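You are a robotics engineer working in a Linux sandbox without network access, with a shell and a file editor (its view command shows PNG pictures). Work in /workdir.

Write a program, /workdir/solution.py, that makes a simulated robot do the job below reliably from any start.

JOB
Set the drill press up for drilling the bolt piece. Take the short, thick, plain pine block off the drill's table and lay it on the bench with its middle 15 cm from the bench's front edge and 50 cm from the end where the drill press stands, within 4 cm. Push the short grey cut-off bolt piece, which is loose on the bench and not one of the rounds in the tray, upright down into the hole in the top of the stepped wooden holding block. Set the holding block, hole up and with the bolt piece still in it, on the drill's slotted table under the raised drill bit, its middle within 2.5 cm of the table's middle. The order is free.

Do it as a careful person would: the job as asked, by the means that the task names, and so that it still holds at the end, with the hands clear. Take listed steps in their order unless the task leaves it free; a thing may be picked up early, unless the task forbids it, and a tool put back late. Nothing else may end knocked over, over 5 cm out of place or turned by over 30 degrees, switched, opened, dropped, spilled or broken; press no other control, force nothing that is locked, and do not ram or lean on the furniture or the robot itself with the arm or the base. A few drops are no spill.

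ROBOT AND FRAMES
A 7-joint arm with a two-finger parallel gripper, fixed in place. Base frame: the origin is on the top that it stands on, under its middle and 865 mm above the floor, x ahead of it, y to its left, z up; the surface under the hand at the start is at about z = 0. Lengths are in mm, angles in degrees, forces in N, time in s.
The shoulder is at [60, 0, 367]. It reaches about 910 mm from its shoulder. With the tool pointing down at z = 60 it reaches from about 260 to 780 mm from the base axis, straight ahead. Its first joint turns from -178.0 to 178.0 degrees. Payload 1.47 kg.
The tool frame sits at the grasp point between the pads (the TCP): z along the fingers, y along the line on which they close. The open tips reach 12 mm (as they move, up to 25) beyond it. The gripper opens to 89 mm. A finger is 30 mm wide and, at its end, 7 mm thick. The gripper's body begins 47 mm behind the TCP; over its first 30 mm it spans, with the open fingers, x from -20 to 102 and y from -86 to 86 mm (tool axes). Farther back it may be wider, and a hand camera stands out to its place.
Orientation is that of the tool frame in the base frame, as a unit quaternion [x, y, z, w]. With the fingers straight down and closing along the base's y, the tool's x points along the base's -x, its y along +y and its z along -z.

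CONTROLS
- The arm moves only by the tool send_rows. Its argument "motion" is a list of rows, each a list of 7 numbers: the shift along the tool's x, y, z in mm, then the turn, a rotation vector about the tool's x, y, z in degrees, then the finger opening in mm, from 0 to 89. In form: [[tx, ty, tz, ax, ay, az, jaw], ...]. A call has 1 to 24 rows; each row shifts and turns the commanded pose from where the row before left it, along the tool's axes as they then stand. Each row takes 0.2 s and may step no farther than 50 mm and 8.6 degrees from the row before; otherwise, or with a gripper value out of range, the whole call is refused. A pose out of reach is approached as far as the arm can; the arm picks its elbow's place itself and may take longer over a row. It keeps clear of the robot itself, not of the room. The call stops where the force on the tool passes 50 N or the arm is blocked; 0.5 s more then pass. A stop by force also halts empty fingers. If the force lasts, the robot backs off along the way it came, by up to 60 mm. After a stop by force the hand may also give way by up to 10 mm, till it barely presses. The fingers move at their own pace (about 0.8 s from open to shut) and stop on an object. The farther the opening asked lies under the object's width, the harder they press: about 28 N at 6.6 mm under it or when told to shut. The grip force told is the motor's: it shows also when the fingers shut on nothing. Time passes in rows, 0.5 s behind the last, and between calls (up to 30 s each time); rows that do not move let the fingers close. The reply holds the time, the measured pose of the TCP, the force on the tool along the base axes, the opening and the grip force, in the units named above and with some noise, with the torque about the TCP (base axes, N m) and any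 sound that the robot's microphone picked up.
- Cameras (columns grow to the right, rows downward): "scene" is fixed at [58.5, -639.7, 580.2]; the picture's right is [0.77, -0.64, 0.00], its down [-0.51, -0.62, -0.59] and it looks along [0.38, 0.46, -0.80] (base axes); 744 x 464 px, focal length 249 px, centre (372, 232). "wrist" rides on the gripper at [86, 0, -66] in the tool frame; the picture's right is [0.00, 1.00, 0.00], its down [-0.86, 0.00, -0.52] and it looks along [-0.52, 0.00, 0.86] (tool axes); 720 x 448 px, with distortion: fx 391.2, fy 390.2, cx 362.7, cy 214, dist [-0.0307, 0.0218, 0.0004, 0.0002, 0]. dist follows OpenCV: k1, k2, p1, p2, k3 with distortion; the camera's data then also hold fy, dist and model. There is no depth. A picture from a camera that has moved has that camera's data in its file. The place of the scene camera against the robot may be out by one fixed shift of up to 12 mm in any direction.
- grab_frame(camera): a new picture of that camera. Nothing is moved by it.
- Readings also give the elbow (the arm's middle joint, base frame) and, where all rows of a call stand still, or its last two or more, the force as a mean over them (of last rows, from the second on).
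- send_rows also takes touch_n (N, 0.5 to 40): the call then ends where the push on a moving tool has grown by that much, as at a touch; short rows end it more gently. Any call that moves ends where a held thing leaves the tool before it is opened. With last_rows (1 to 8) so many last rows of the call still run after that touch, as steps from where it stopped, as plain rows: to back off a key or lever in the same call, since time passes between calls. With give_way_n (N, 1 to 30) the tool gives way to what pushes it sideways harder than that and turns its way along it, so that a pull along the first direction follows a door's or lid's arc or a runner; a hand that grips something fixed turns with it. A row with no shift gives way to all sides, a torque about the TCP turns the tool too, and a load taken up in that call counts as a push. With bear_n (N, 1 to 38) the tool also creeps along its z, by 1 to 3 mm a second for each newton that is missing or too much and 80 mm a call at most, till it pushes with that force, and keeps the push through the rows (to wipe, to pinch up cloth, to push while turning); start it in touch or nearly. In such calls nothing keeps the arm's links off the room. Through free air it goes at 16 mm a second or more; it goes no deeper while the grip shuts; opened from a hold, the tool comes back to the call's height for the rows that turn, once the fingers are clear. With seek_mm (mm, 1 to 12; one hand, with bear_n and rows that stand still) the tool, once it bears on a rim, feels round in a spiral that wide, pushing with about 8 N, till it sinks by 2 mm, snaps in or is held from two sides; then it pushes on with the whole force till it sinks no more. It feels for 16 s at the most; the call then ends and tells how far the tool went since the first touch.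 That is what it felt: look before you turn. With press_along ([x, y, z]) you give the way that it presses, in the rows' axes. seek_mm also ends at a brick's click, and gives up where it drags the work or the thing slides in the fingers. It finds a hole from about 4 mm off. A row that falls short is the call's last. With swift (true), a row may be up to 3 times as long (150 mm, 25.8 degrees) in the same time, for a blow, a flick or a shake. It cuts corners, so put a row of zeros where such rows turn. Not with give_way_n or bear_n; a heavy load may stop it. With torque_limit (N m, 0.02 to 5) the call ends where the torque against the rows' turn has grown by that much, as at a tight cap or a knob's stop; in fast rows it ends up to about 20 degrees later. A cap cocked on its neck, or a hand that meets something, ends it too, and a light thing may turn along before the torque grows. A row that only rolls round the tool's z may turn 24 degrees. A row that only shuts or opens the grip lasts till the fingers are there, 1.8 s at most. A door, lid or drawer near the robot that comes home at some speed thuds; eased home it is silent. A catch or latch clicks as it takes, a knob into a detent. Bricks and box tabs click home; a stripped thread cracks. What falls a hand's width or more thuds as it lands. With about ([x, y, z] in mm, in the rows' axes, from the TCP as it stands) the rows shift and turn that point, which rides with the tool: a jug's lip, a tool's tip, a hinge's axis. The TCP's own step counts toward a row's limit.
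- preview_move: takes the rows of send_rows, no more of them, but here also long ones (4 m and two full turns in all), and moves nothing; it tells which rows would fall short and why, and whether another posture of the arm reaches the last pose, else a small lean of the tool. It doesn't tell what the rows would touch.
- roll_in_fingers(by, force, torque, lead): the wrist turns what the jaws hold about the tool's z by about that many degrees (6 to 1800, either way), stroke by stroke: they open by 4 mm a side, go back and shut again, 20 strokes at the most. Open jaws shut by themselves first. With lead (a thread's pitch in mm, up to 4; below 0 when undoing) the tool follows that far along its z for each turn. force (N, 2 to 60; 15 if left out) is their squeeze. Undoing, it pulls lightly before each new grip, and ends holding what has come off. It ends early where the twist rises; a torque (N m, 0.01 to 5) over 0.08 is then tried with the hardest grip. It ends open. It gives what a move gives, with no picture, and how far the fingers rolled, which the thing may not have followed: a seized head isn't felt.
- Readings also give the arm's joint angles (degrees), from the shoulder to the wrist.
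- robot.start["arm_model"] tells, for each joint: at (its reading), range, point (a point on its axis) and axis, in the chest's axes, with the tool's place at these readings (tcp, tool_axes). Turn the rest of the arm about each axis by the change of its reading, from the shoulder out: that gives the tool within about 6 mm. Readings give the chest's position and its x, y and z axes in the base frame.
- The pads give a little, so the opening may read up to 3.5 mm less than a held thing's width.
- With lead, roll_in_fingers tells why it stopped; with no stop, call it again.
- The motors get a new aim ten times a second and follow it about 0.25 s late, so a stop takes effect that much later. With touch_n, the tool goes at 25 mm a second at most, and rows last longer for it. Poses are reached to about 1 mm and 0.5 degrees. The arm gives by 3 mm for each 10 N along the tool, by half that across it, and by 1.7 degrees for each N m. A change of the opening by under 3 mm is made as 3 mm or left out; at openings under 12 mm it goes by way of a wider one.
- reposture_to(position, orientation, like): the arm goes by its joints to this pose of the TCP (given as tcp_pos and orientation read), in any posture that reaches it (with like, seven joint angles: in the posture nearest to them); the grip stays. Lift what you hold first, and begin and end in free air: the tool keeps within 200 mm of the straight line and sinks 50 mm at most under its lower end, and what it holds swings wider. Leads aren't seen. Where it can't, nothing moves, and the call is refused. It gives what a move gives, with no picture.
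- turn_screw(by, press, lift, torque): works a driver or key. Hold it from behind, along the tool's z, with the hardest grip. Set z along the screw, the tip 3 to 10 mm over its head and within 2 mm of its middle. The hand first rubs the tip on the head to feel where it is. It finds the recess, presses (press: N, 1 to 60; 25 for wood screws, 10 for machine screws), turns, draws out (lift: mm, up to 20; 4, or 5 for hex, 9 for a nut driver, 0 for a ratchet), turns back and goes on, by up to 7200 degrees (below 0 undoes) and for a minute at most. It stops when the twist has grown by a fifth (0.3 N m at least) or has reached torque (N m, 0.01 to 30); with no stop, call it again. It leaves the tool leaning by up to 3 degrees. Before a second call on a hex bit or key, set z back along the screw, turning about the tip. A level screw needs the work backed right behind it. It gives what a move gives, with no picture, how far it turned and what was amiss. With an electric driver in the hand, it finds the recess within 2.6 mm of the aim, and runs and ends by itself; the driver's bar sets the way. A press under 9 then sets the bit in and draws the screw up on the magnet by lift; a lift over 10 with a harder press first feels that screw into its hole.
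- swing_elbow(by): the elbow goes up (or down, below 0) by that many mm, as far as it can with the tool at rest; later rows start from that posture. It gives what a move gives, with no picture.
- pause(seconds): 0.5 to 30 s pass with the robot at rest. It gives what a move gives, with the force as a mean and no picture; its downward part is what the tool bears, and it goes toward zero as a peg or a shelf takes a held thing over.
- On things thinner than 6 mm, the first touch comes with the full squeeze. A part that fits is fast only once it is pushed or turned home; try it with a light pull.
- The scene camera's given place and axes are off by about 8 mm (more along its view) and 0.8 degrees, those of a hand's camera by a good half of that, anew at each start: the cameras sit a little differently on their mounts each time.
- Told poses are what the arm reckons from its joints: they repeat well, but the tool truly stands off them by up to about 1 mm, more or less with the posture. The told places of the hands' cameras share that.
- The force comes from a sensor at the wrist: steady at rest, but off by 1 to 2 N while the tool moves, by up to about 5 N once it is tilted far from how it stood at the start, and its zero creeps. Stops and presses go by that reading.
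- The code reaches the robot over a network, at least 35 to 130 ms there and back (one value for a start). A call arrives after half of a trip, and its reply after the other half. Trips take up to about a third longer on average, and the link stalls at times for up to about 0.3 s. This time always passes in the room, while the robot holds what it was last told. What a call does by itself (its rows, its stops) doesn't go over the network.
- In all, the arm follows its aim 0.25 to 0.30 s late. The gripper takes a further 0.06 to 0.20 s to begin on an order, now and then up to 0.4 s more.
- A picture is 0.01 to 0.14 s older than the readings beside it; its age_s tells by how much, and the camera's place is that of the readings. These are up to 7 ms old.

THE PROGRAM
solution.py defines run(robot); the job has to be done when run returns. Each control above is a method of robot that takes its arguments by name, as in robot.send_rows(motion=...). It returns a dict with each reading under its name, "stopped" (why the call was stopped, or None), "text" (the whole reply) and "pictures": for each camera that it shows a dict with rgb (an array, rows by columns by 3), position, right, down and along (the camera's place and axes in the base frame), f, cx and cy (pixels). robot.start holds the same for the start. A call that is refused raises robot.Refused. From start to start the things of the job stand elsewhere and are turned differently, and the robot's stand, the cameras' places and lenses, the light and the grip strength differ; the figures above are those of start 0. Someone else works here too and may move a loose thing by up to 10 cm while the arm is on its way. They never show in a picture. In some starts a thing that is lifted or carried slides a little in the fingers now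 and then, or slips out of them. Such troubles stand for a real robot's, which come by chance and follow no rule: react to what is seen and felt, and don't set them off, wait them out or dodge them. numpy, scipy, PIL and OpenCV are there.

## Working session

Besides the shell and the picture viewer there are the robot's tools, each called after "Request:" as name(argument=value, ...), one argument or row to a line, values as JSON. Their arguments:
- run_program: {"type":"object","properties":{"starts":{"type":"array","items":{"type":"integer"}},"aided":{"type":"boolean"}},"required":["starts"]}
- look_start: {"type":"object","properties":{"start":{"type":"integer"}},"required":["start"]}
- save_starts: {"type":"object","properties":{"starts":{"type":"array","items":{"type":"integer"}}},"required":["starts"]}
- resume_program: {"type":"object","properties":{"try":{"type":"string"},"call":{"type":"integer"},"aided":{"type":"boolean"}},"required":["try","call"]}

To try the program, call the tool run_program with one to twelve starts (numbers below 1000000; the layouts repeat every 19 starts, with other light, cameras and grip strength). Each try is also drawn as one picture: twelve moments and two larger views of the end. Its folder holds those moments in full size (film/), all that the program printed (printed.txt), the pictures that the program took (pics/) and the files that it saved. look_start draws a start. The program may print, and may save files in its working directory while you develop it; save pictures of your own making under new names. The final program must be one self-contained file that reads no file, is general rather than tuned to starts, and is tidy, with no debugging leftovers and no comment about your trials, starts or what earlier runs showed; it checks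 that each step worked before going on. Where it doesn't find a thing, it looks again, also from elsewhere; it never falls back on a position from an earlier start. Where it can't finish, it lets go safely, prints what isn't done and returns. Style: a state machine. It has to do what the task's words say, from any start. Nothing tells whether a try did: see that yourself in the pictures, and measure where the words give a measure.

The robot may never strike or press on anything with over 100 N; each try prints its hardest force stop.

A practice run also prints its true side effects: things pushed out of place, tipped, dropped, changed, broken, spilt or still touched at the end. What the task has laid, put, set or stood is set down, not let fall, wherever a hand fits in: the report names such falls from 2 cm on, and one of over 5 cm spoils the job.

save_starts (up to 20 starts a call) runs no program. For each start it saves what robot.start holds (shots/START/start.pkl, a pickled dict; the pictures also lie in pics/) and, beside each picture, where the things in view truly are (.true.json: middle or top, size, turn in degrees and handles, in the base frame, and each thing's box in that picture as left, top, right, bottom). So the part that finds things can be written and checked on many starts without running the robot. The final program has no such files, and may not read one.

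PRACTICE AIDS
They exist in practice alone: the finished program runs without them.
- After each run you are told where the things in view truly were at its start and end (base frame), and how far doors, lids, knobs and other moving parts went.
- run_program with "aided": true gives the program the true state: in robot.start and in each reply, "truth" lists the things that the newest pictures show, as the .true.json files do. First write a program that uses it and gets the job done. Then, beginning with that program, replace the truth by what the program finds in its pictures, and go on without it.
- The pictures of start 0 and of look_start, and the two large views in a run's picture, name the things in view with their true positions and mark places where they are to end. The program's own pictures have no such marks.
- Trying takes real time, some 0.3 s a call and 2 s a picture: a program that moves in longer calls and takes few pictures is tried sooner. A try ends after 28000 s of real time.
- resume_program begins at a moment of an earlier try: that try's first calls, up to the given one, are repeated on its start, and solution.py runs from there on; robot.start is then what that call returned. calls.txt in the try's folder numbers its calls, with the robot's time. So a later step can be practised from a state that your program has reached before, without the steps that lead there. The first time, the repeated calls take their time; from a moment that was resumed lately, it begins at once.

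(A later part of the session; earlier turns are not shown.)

```bash
cd /workdir; mkdir -p v; cat > mont.py <<'E'
import cv2, numpy as np, sys
def mont(ims, cols, out, labels=None):
    h=max(i.shape[0] for i in ims); w=max(i.shape[1] for i in ims)
    rows=(len(ims)+cols-1)//cols
    M=np.zeros((rows*h,cols*w,3),np.uint8)
    for k,i in enumerate(ims):
        if i.ndim==2: i=cv2.cvtColor(i,cv2.COLOR_GRAY2BGR)
        i=i.copy()
        if labels: cv2.putText(i,str(labels[k]),(4,16),0,0.55,(0,255,255),1)
        M[k//cols*h:k//cols*h+i.shape[0],k%cols*w:k%cols*w+i.shape[1]]=i
    cv2.imwrite(out,M)
if __name__=='__main__':
    for c in ('scene','wrist'):
        for a in (0,1):
            ss=list(range(1+a*9,10+a*9))
            mont([cv2.imread(f'shots/{s}/pics/000_{c}.png') for s in ss],3,f'v/{c}{a}.png',ss)
E
python3 mont.py
```

```text
(no output)
```

View /workdir/v/scene0.png

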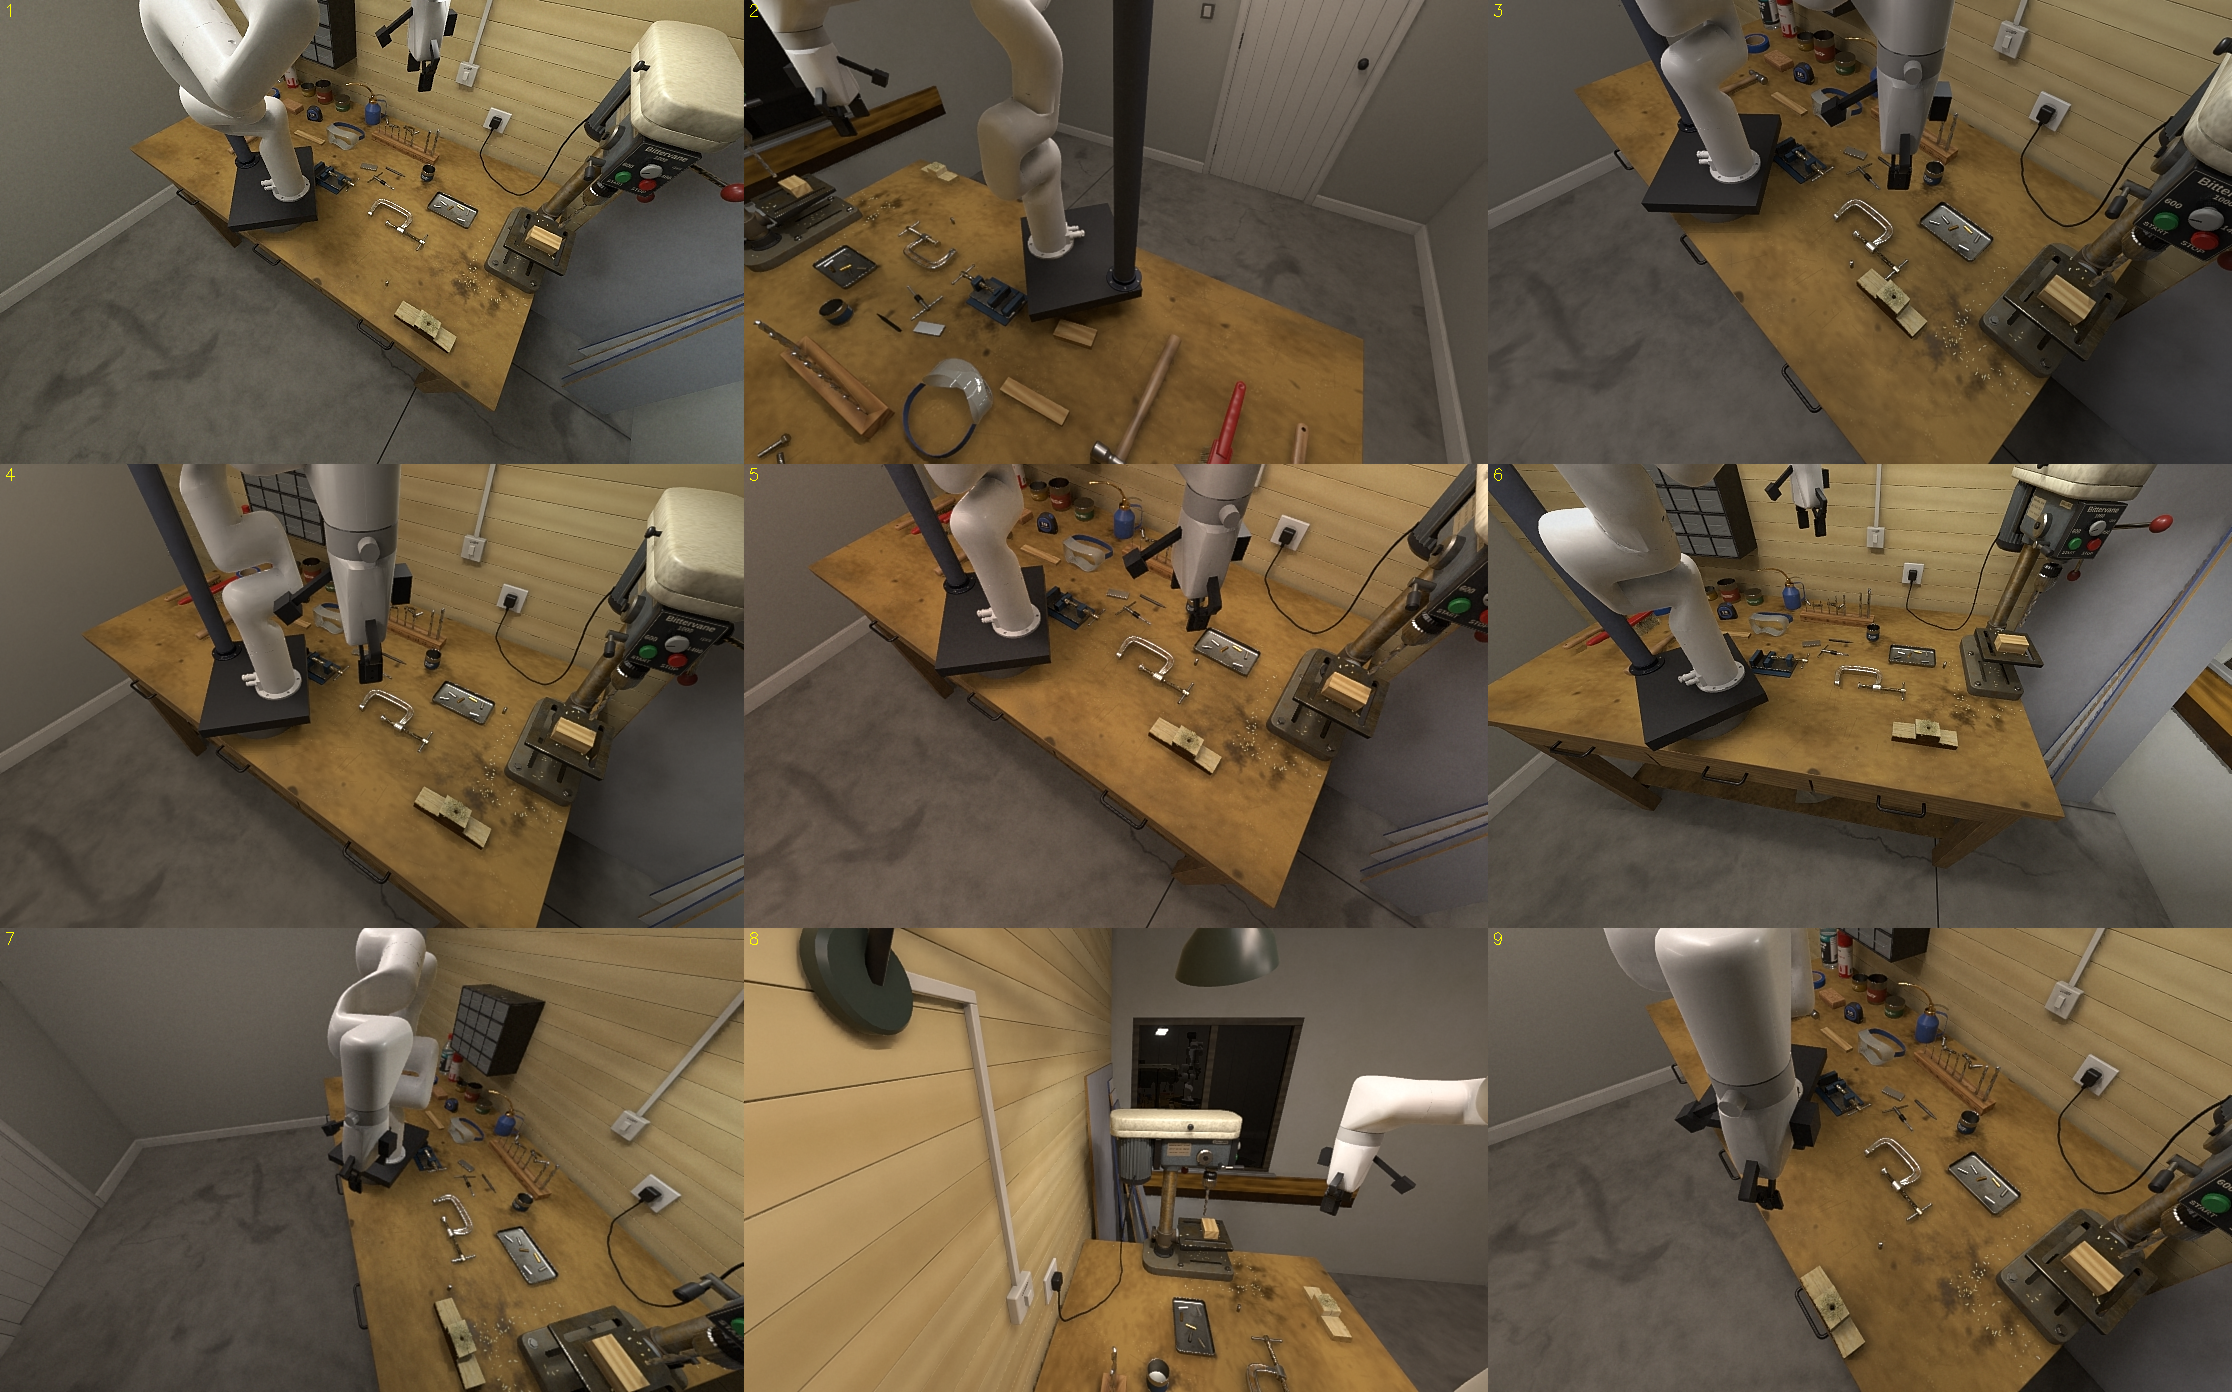

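View /workdir/v/wrist0.png

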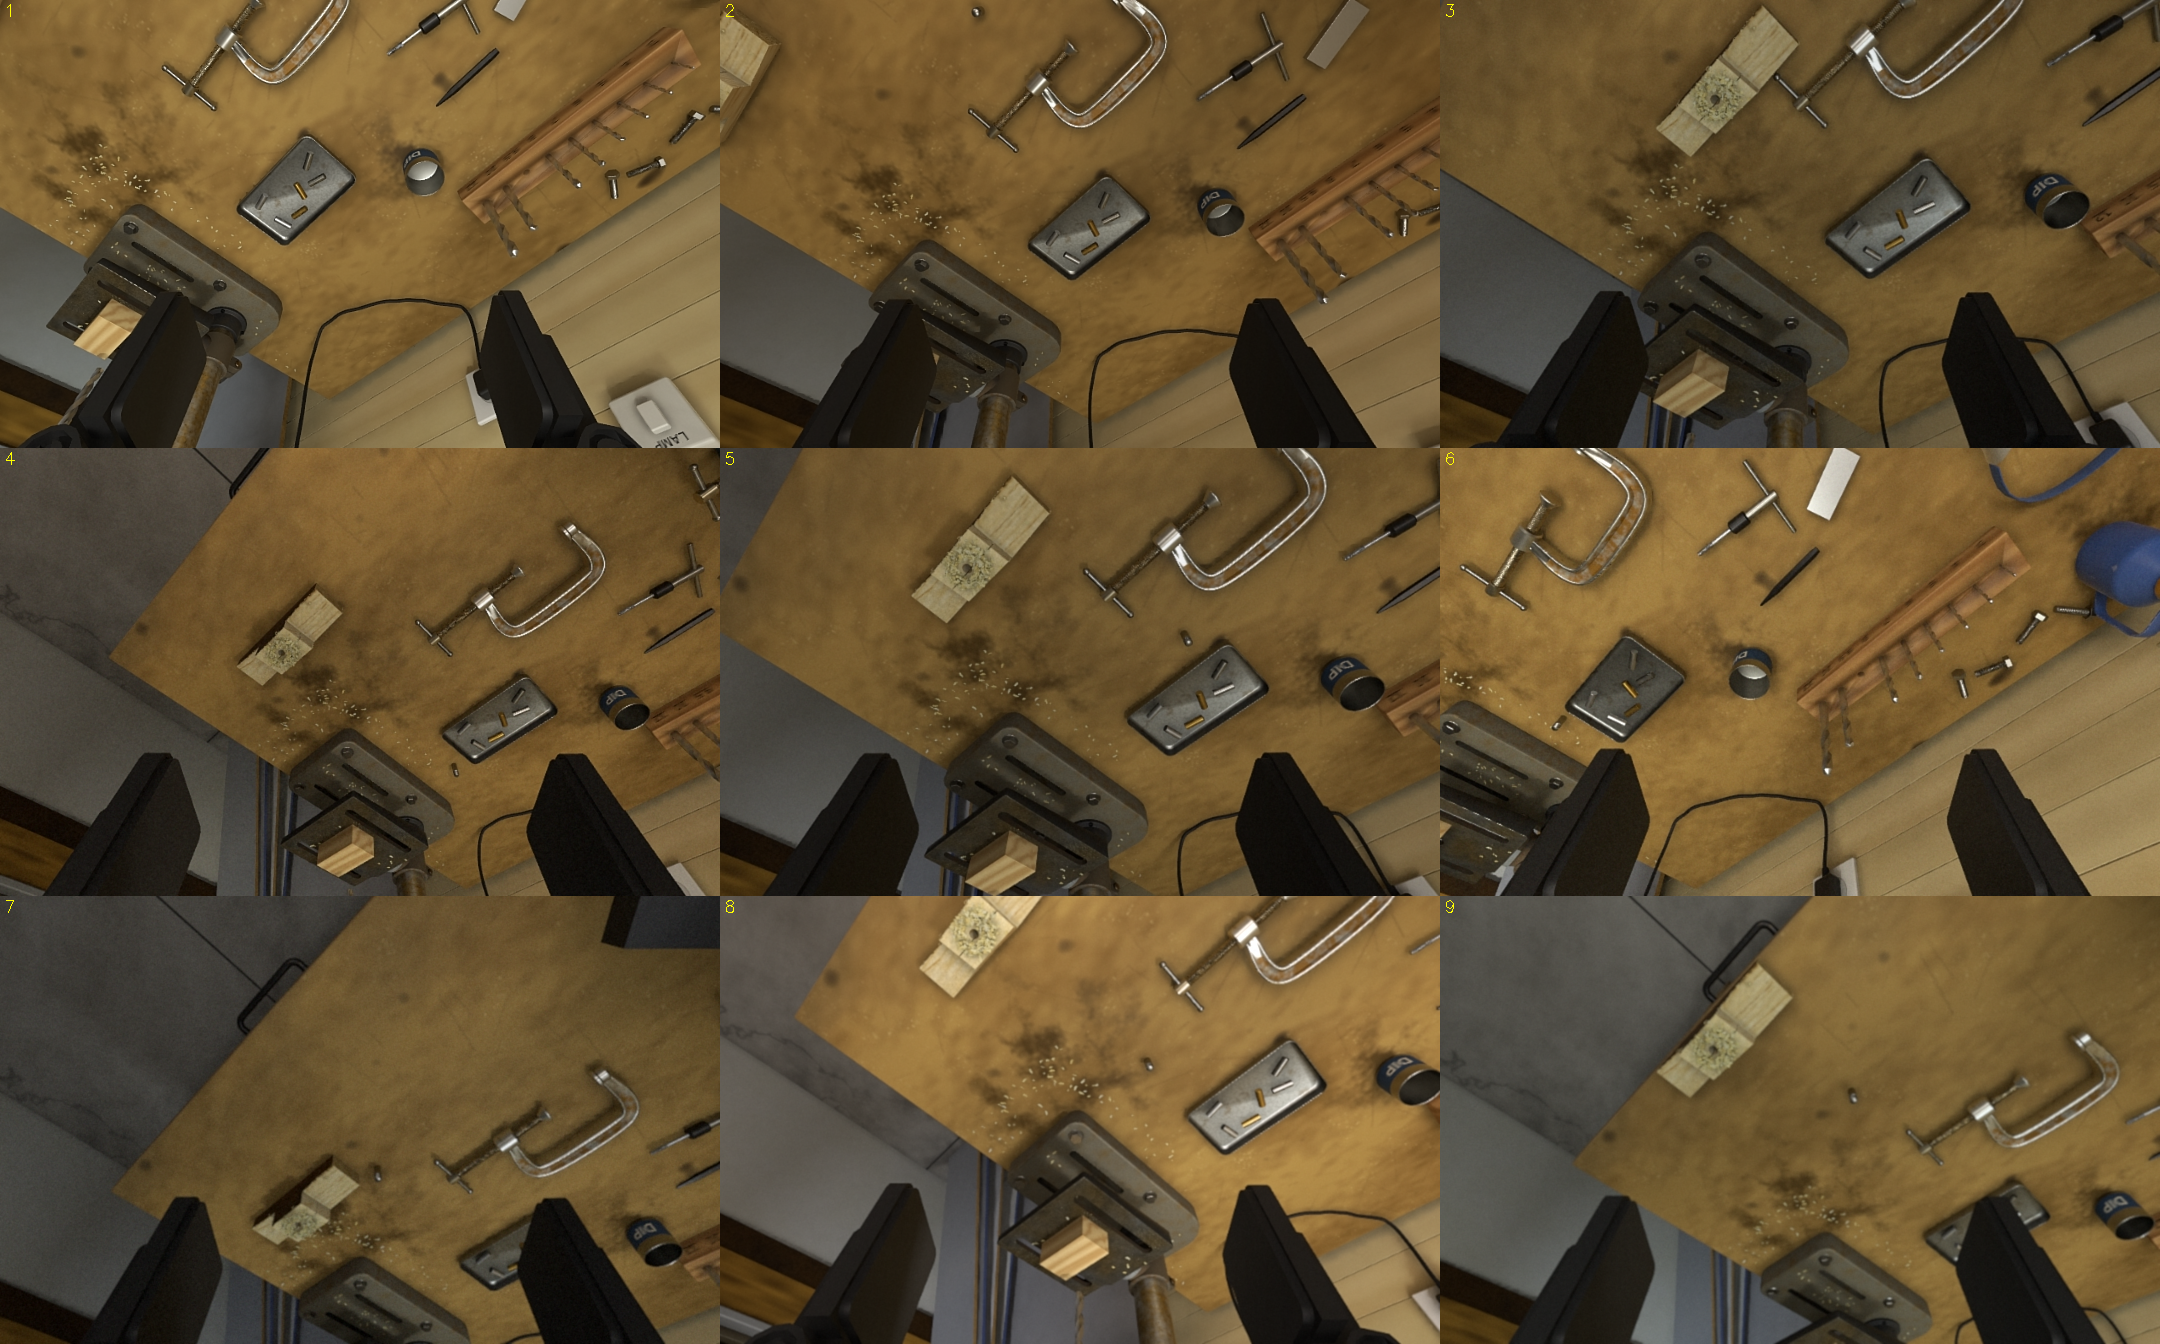

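View /workdir/v/scene1.png

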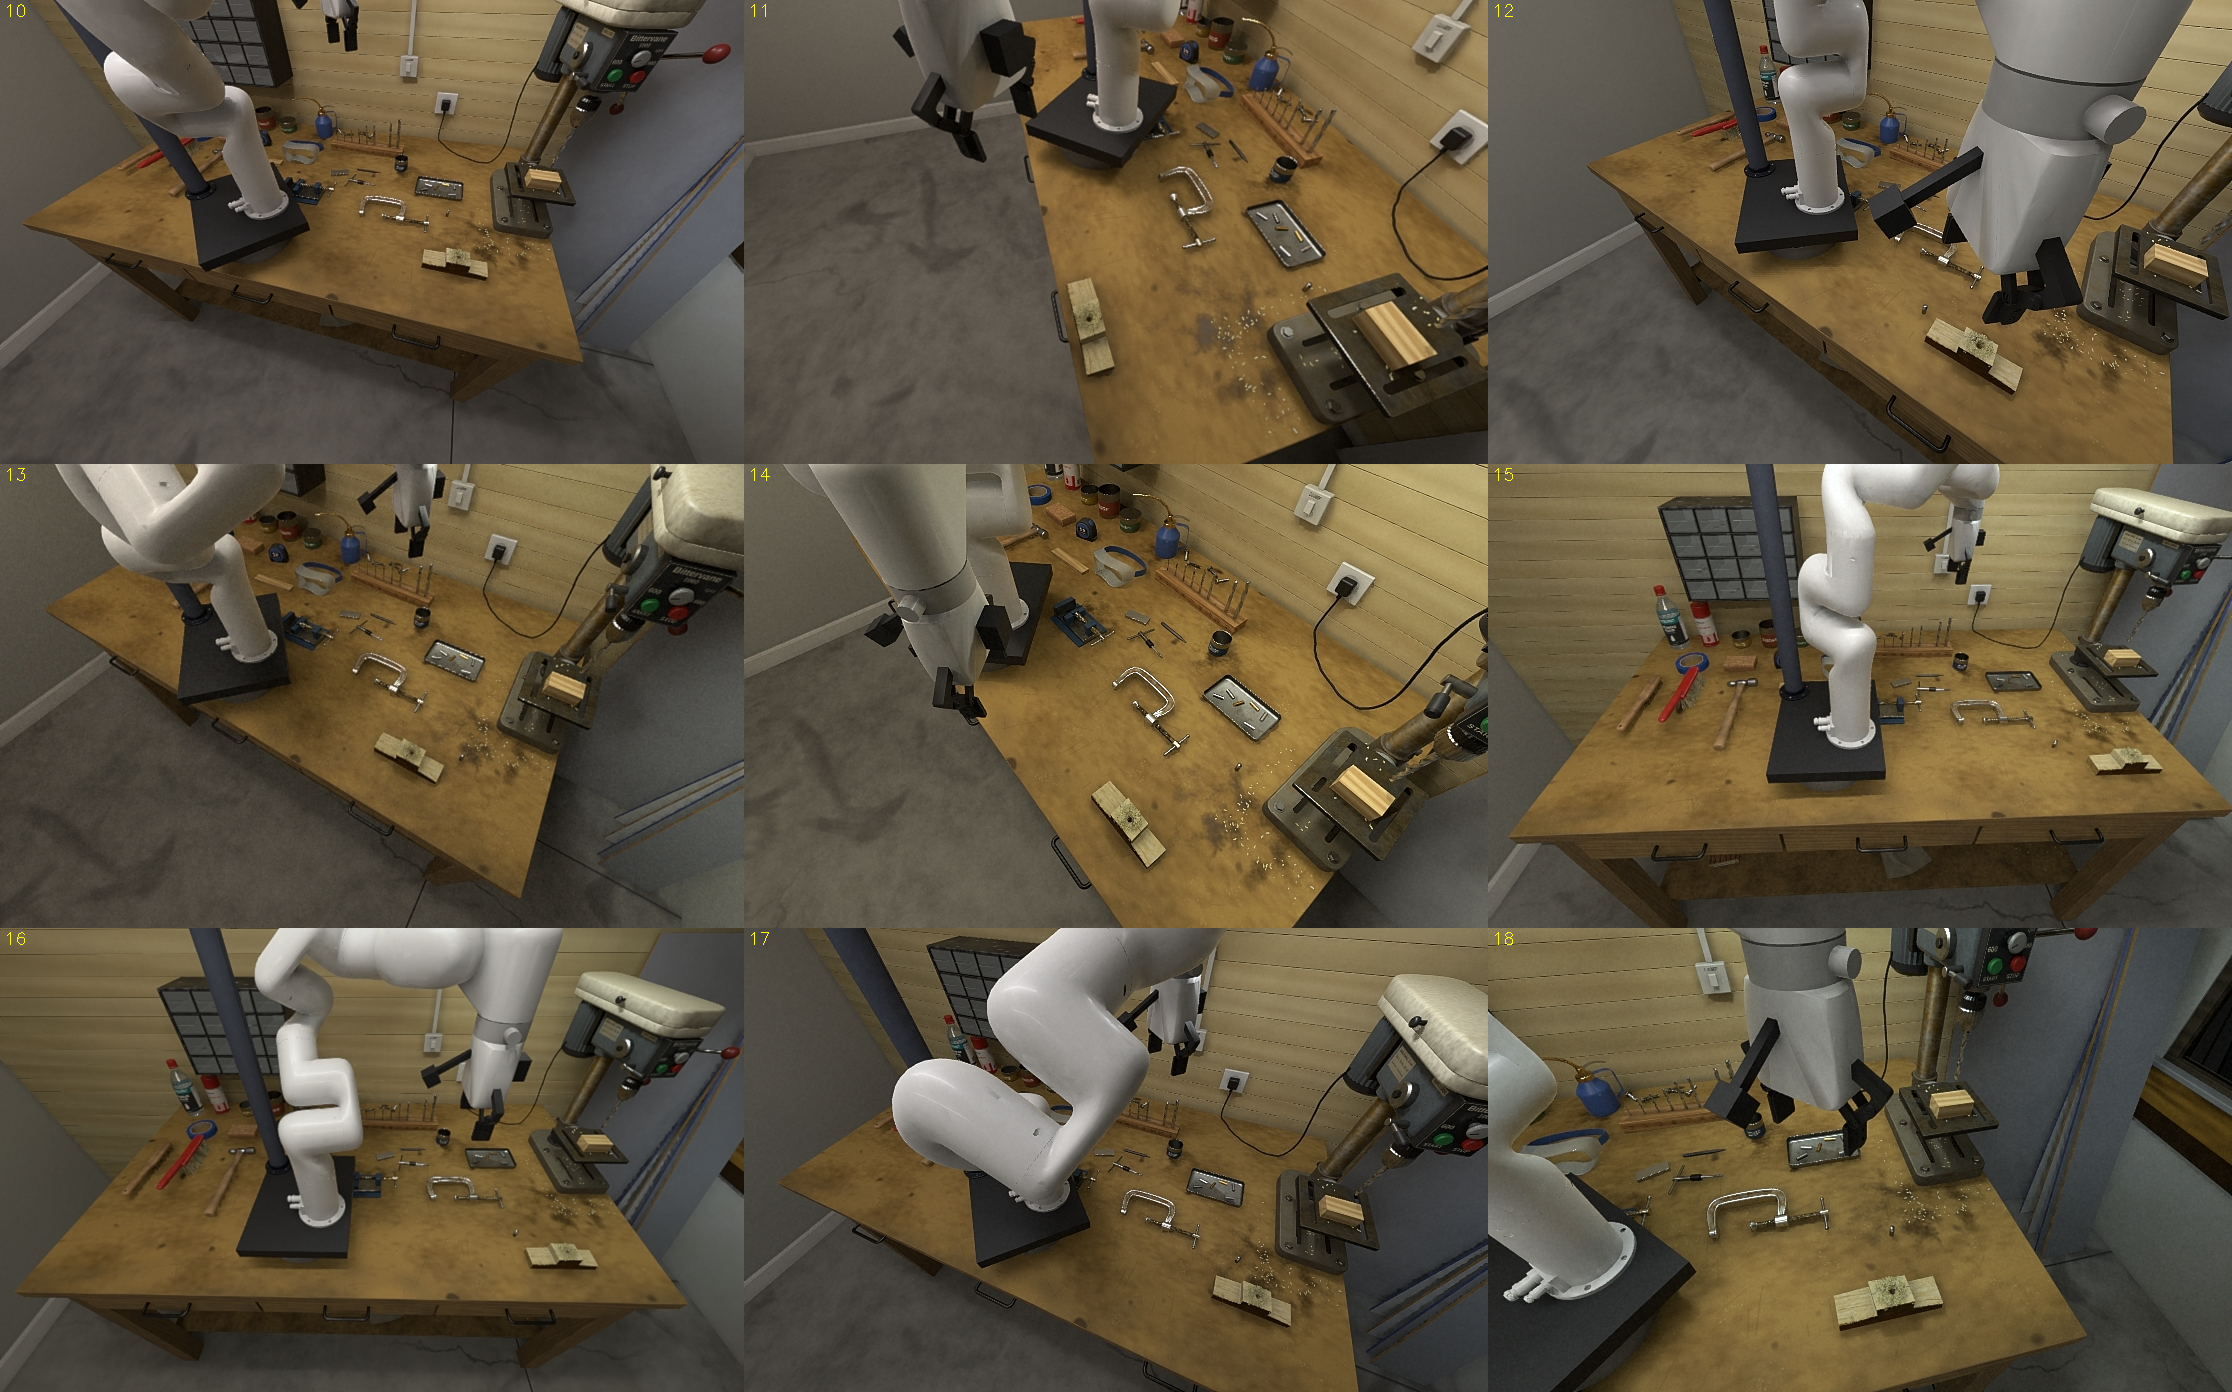

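View /workdir/v/wrist1.png

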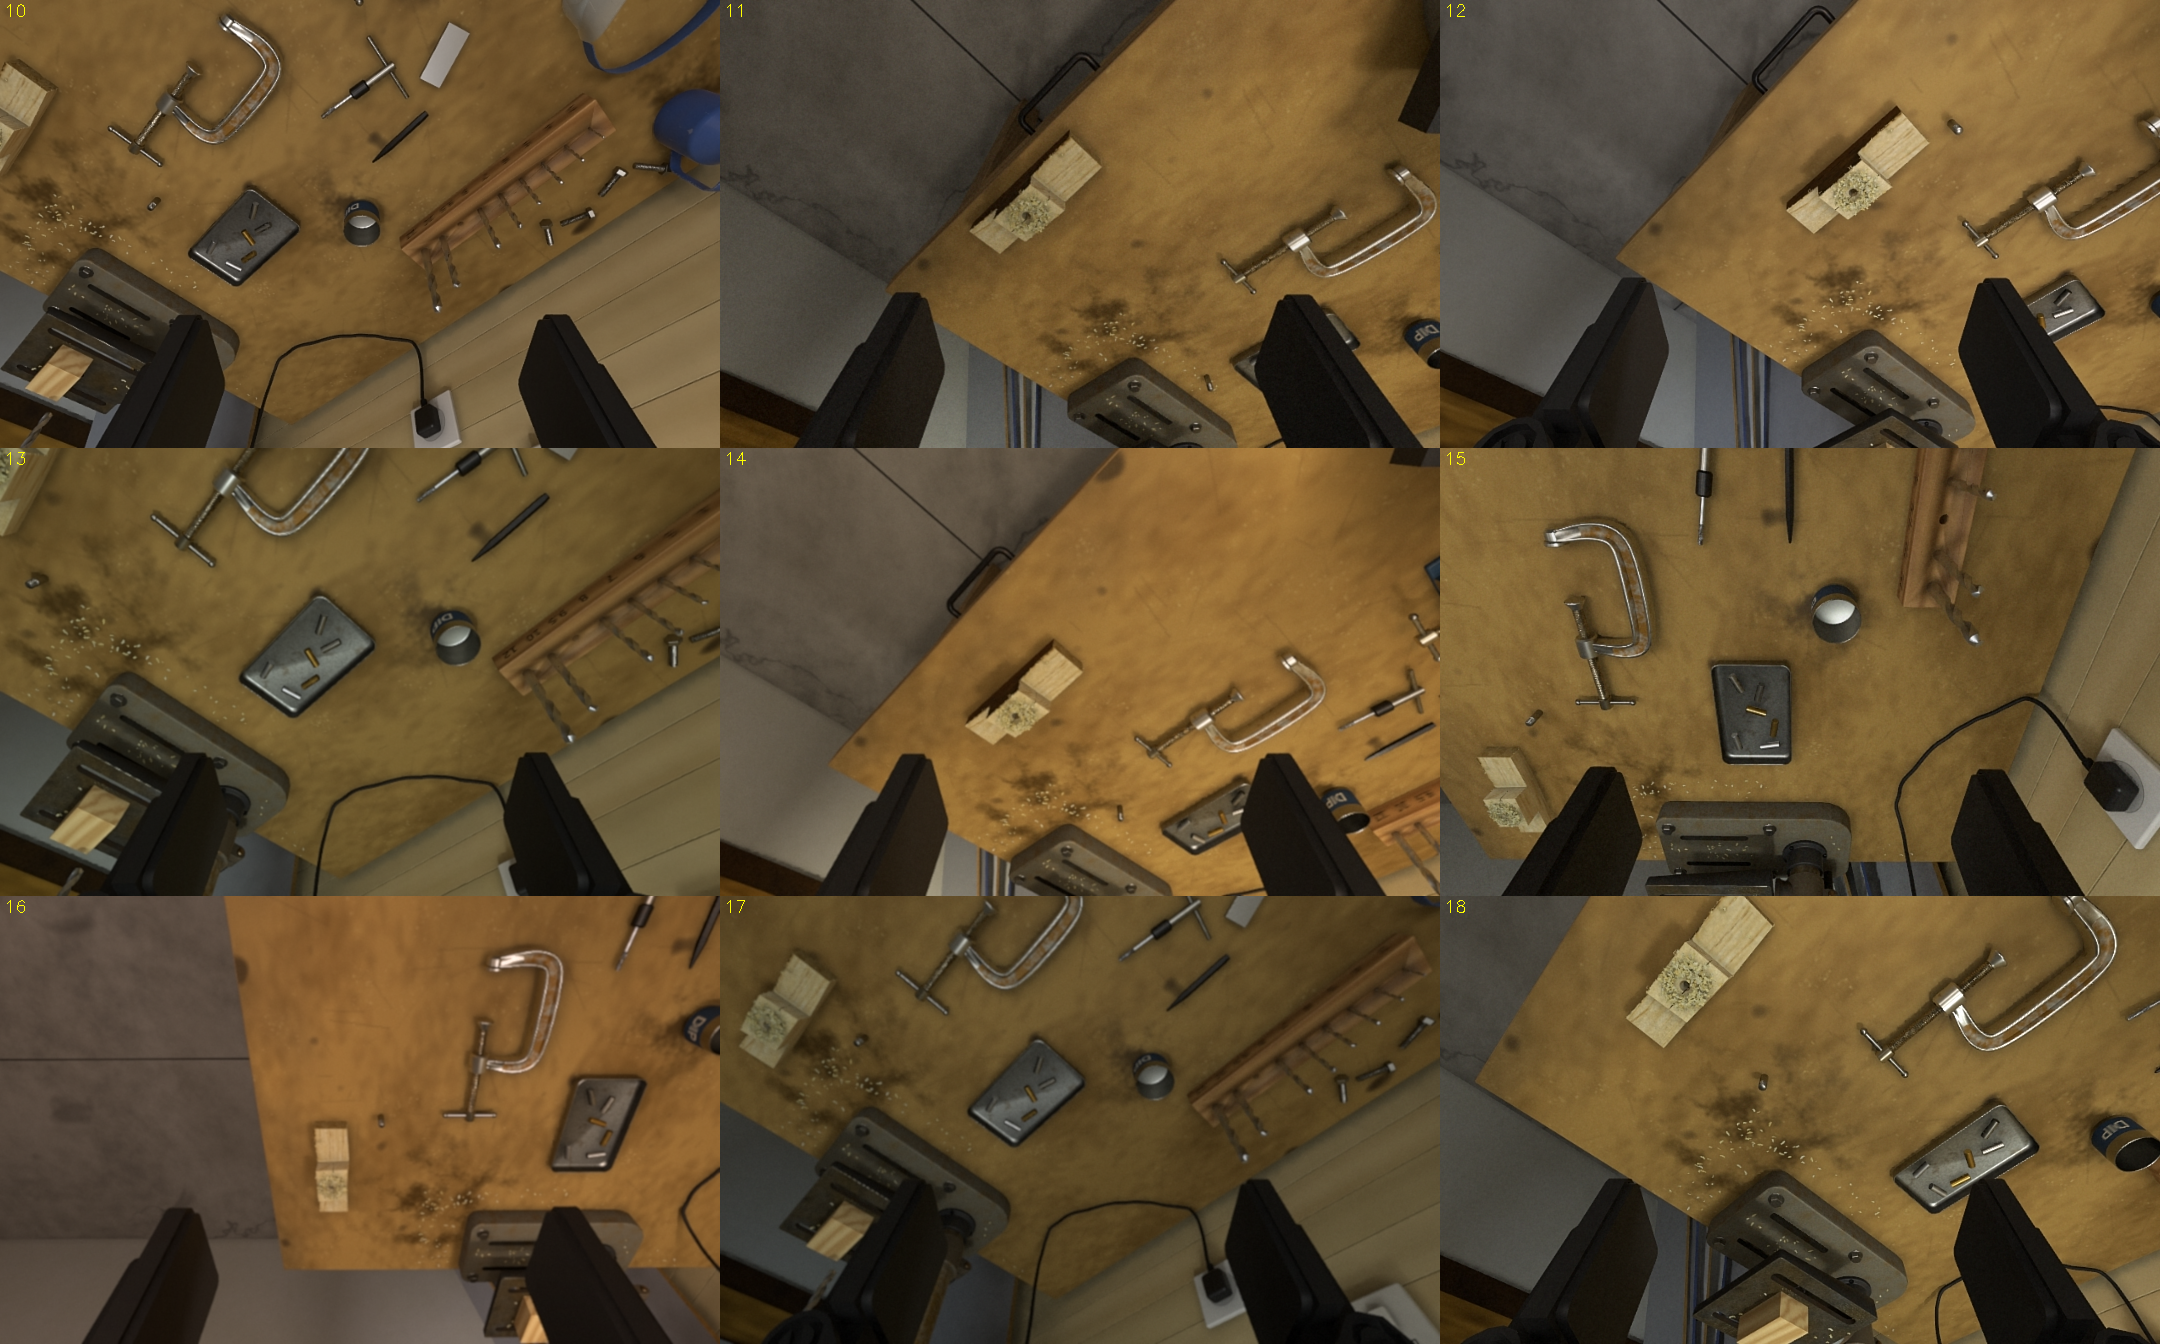

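```bash
cd /workdir; cat > geo.py <<'E'
import pickle, json, sys, numpy as np
def truth(s):
    T={}
    for c in ('scene','wrist'):
        for t in json.load(open(f'shots/{s}/pics/000_{c}.true.json'))['things']: T[t['name']]=t
    return T
def frame(s):
    T=truth(s%19); t=T['top of the drill table']; a=np.radians(t['yaw'])
    u=np.array([np.cos(a),np.sin(a)]); v=np.array([-u[1],u[0]])
    o=np.array(t['top'][:2])+80*u-450*v
    return o,u,v
if __name__=='__main__':
  for s in range(19):
    T=truth(s); o,u,v=frame(s)
    d=pickle.load(open(f'shots/{s}/start.pkl','rb'))
    f=lambda p: np.round([(np.array(p[:2])-o)@u,(np.array(p[:2])-o)@v])
    r=lambda p: round(np.hypot(p[0]-60,p[1]))
    b=T.get('cut-off bolt piece',{'centre':[0,0]})['centre']; h=T['split holding block']['centre']
    print(s,'sh',f([60,0]),'bolt',f(b),r(b),'blk',f(h),r(h),'table r',r(T['top of the drill table']['top']),'tcp',f(d['tcp_pos']),d['joint angles'])
  T={}
  for s in range(19):
    o,u,v=frame(s)
    for n,t in truth(s).items():
        p=t.get('centre',t.get('top')); T[n]=(np.round([(np.array(p[:2])-o)@u,(np.array(p[:2])-o)@v,p[2]]),t.get('size'))
  for n in T: print(n,T[n])
E
python3 geo.py
```

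```text
0 sh [-838.  242.] bolt [-224.  313.] 618 blk [-265.  207.] 575 table r 786 tcp [-417.  -17.] [-75.9, 3.2, -0.8, 97.5, 0.1, 79.4, 103.3]
1 sh [-837.  192.] bolt [-880.  149.] 60 blk [-238.   77.] 610 table r 800 tcp [-542.  449.] [77.9, -42.3, -55.4, 111.6, -33.9, 94.7, -152.2]
2 sh [-888.  193.] bolt [-469.  217.] 419 blk [-192.   50.] 709 table r 848 tcp [-507.  338.] [-47.2, -15.0, 20.2, 115.1, 5.2, 79.0, 151.3]
3 sh [-837.  192.] bolt [-457.  247.] 384 blk [-327.  248.] 513 table r 800 tcp [-393.  293.] [-27.8, -4.1, -4.3, 115.2, -0.4, 68.8, 148.1]
4 sh [-787.  193.] bolt [-233.  545.] 657 blk [-226.  170.] 562 table r 752 tcp [-424.  117.] [-62.1, -20.8, 4.3, 117.5, 1.5, 83.2, 121.7]
5 sh [-837.  192.] bolt [-401.  420.] 492 blk [-305.  186.] 532 table r 800 tcp [-404.  239.] [-24.1, -8.0, -13.9, 118.8, -2.1, 69.1, 142.8]
6 sh [-888.  193.] bolt [-235.  472.] 710 blk [-311.  157.] 578 table r 848 tcp [-689.  526.] [88.6, -39.7, -56.2, 121.8, -32.3, 84.0, -136.7]
7 sh [-788.  192.] bolt [-306.  238.] 484 blk [-194.  206.] 594 table r 753 tcp [-471.   48.] [-76.2, -24.9, 5.9, 136.7, 2.6, 68.1, 108.1]
8 sh [-738.  193.] bolt [-282.  364.] 486 blk [-262.  111.] 483 table r 706 tcp [-310.  217.] [-44.1, -9.8, 2.1, 113.7, 0.4, 76.1, 137.9]
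9 sh [-837.  192.] bolt [-358.  186.] 479 blk [-306.   27.] 556 table r 800 tcp [-417.   40.] [-66.8, -5.6, 1.8, 117.5, 0.2, 68.1, 114.9]
10 sh [-838.  193.] bolt [-313.  379.] 557 blk [-283.  179.] 555 table r 801 tcp [-662.  462.] [66.6, -41.5, -36.4, 124.3, -23.2, 91.0, -142.8]
11 sh [-738.  242.] bolt [-216.  472.] 570 blk [-270.   44.] 508 table r 690 tcp [-409.   -9.] [-87.4, -11.5, 4.6, 125.5, 1.0, 66.0, 96.7]
12 sh [-787.  242.] bolt [-434.  164.] 361 blk [-318.  131.] 482 table r 737 tcp [-360.   13.] [-71.7, 2.1, -1.5, 110.3, 0.0, 67.6, 106.9]
13 sh [-837.  192.] bolt [-214.  217.] 623 blk [-330.  152.] 509 table r 800 tcp [-521.  449.] [77.8, -43.5, -63.7, 120.6, -38.4, 83.9, -153.1]
14 sh [-888.  193.] bolt [-252.  380.] 663 blk [-317.  121.] 575 table r 848 tcp [-521.   28.] [-75.2, -13.9, 5.6, 127.1, 1.4, 66.8, 109.6]
15 sh [-920.  200.] bolt [-347.  211.] 573 blk [-195.  136.] 728 table r 876 tcp [-597.  572.] [42.3, 3.1, 6.9, 106.7, -0.4, 70.2, -130.7]
16 sh [-920.  200.] bolt [-365.  185.] 555 blk [-270.  111.] 656 table r 876 tcp [-591.  158.] [-79.0, -49.7, 44.9, 122.7, 32.7, 96.0, 137.6]
17 sh [-787.  242.] bolt [-258.  290.] 531 blk [-221.  200.] 568 table r 737 tcp [-549.  437.] [71.9, -58.5, -42.4, 123.6, -36.3, 103.6, -143.5]Traceback (most recent call last):
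  File "/workdir/geo.py", line 14, in <module>
    T=truth(s); o,u,v=frame(s)
                      ~~~~~^^^
  File "/workdir/geo.py", line 8, in frame
    T=truth(s%19); t=T['top of the drill table']; a=np.radians(t['yaw'])
                     ~^^^^^^^^^^^^^^^^^^^^^^^^^^
KeyError: 'top of the drill table'
```

```bash
cd /workdir; sed -i "s/t=T\['top of the drill table'\]; a=/t=T['pine packer']; a=/; s/o=np.array(t\['top'\]\[:2\])+80\*u-450\*v/o=np.array(t['centre'][:2])+80*u-430*v/; s/r(T\['top of the drill table'\]\['top'\])/r(T['pine packer']['centre'])/" geo.py; python3 geo.py | tail -38
cat > orth.py <<'E'
import pickle, numpy as np, cv2
from geo import *
from mont import mont
def proj(p,P):
    d=P-np.array(p['position']); z=d@np.array(p['along']); ok=z>1; z=np.where(ok,z,1)
    x=d@np.array(p['right'])/z; y=d@np.array(p['down'])/z
    if 'dist' in p:
        k1,k2,p1,p2,k3=p['dist']; r=x*x+y*y; s=1+k1*r+k2*r*r+k3*r**3
        x,y=x*s+2*p1*x*y+p2*(r+2*x*x), y*s+p1*(r+2*y*y)+2*p2*x*y
    return np.where(ok,p['f']*x+p['cx'],-9),np.where(ok,p.get('fy',p['f'])*y+p['cy'],-9)
def ortho(p,s,ur=(-900,100),vr=(-100,950),z=0,res=1.5):
    o,u,v=frame(s)
    U,V=np.meshgrid(np.arange(ur[0],ur[1],res),np.arange(vr[1],vr[0],-res))
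    P=np.dstack([o[0]+U*u[0]+V*v[0],o[1]+U*u[1]+V*v[1],U*0+z])
    a,b=proj(p,P)
    return cv2.remap(np.ascontiguousarray(p['rgb'][...,::-1]),a.astype('f4'),b.astype('f4'),cv2.INTER_CUBIC)
if __name__=='__main__':
    ims=[]
    for s,c in ((1,'scene'),(15,'scene'),(8,'scene'),(4,'wrist'),(8,'wrist'),(1,'wrist')):
        p=pickle.load(open(f'shots/{s}/start.pkl','rb'))['pictures'][c]
        im=ortho(p,s); cv2.line(im,(600,0),(600,700),(0,255,0)); cv2.line(im,(0,633),(700,633),(0,255,0)); ims.append(im)
    mont(ims,3,'v/o.png')
E
python3 orth.py
```

```text
14 sh [-888.  192.] bolt [-252.  380.] 663 blk [-317.  121.] 575 table r 842 tcp [-521.   28.] [-75.2, -13.9, 5.6, 127.1, 1.4, 66.8, 109.6]
15 sh [-920.  200.] bolt [-347.  211.] 573 blk [-195.  136.] 728 table r 871 tcp [-597.  572.] [42.3, 3.1, 6.9, 106.7, -0.4, 70.2, -130.7]
16 sh [-920.  200.] bolt [-365.  185.] 555 blk [-270.  111.] 656 table r 871 tcp [-591.  158.] [-79.0, -49.7, 44.9, 122.7, 32.7, 96.0, 137.6]
17 sh [-787.  242.] bolt [-258.  290.] 531 blk [-221.  200.] 568 table r 732 tcp [-549.  437.] [71.9, -58.5, -42.4, 123.6, -36.3, 103.6, -143.5]
18 sh [-738.  242.] bolt [-253.  244.] 484 blk [-296.  116.] 459 table r 684 tcp [-373.  190.] [-57.2, -20.1, 3.6, 134.0, 1.4, 66.3, 125.6]
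pine packer (array([-80., 430., 151.]), [75.0, 45.0, 32.0])
cut-off bolt piece (array([-253.,  244.,   14.]), [10.0, 10.0, 27.0])
holding block bore (array([-291.,  116.,   23.]), [10.0, 10.0])
split holding block (array([-296.,  116.,   23.]), [172.0, 52.0, 47.0])
top of the drill table (array([-80., 450., 135.]), [156.0, 160.0])
workbench (array([-920.,  450.,    0.]), [1440.0, 840.0])
quill lock lever (array([-127.,  409.,  407.]), None)
rusty screw clamp (array([-525.,  352.,   12.]), [160.0, 99.0, 25.0])
12 mm drill bit (array([-544.,  710.,   84.]), [12.0, 12.0, 151.0])
clamp pad (array([-513.,  315.,   12.]), None)
clamp screw (array([-419.,  315.,   13.]), None)
start button (array([-84., 388., 424.]), None)
speed dial (array([-64., 383., 454.]), None)
chuck collar (array([-69., 452., 350.]), None)
chuck sleeve (array([-69., 452., 326.]), None)
stop button (array([-45., 391., 424.]), None)
9.5 mm drill bit (array([-69., 452., 260.]), [10.0, 10.0, 130.0])
8 mm drill bit (array([-646.,  710.,   67.]), [8.0, 8.0, 117.0])
7 mm drill bit (array([-680.,  710.,   63.]), [7.0, 7.0, 109.0])
10 mm drill bit (array([-578.,  710.,   75.]), [10.0, 10.0, 133.0])
6 mm drill bit (array([-714.,  710.,   55.]), [6.0, 6.0, 93.0])
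vice screw (array([-749.,  370.,   43.]), None)
thread tap (array([-635.,  475.,    9.]), [90.0, 16.0, 112.0])
aluminium flat bar (array([-740.,  520.,    5.]), [70.0, 28.0, 10.0])
5 mm drill bit (array([-748.,  710.,   51.]), [5.0, 5.0, 86.0])
centre punch (array([-630.,  560.,    4.]), [10.0, 9.0, 100.0])
work lamp button (array([-550.,  880.,  285.]), None)
feed handle (array([ 13., 492., 433.]), None)
drill table (array([-84., 476., 126.]), None)
steel round (array([-389.,  518.,    9.]), [10.0, 10.0, 27.0])
dip pot (array([-510.,  610.,   25.]), [52.0, 52.0, 50.0])
drill bit stand (array([-680.,  710.,   17.]), [320.0, 56.0, 34.0])
quill (array([-69., 452., 427.]), None)
```

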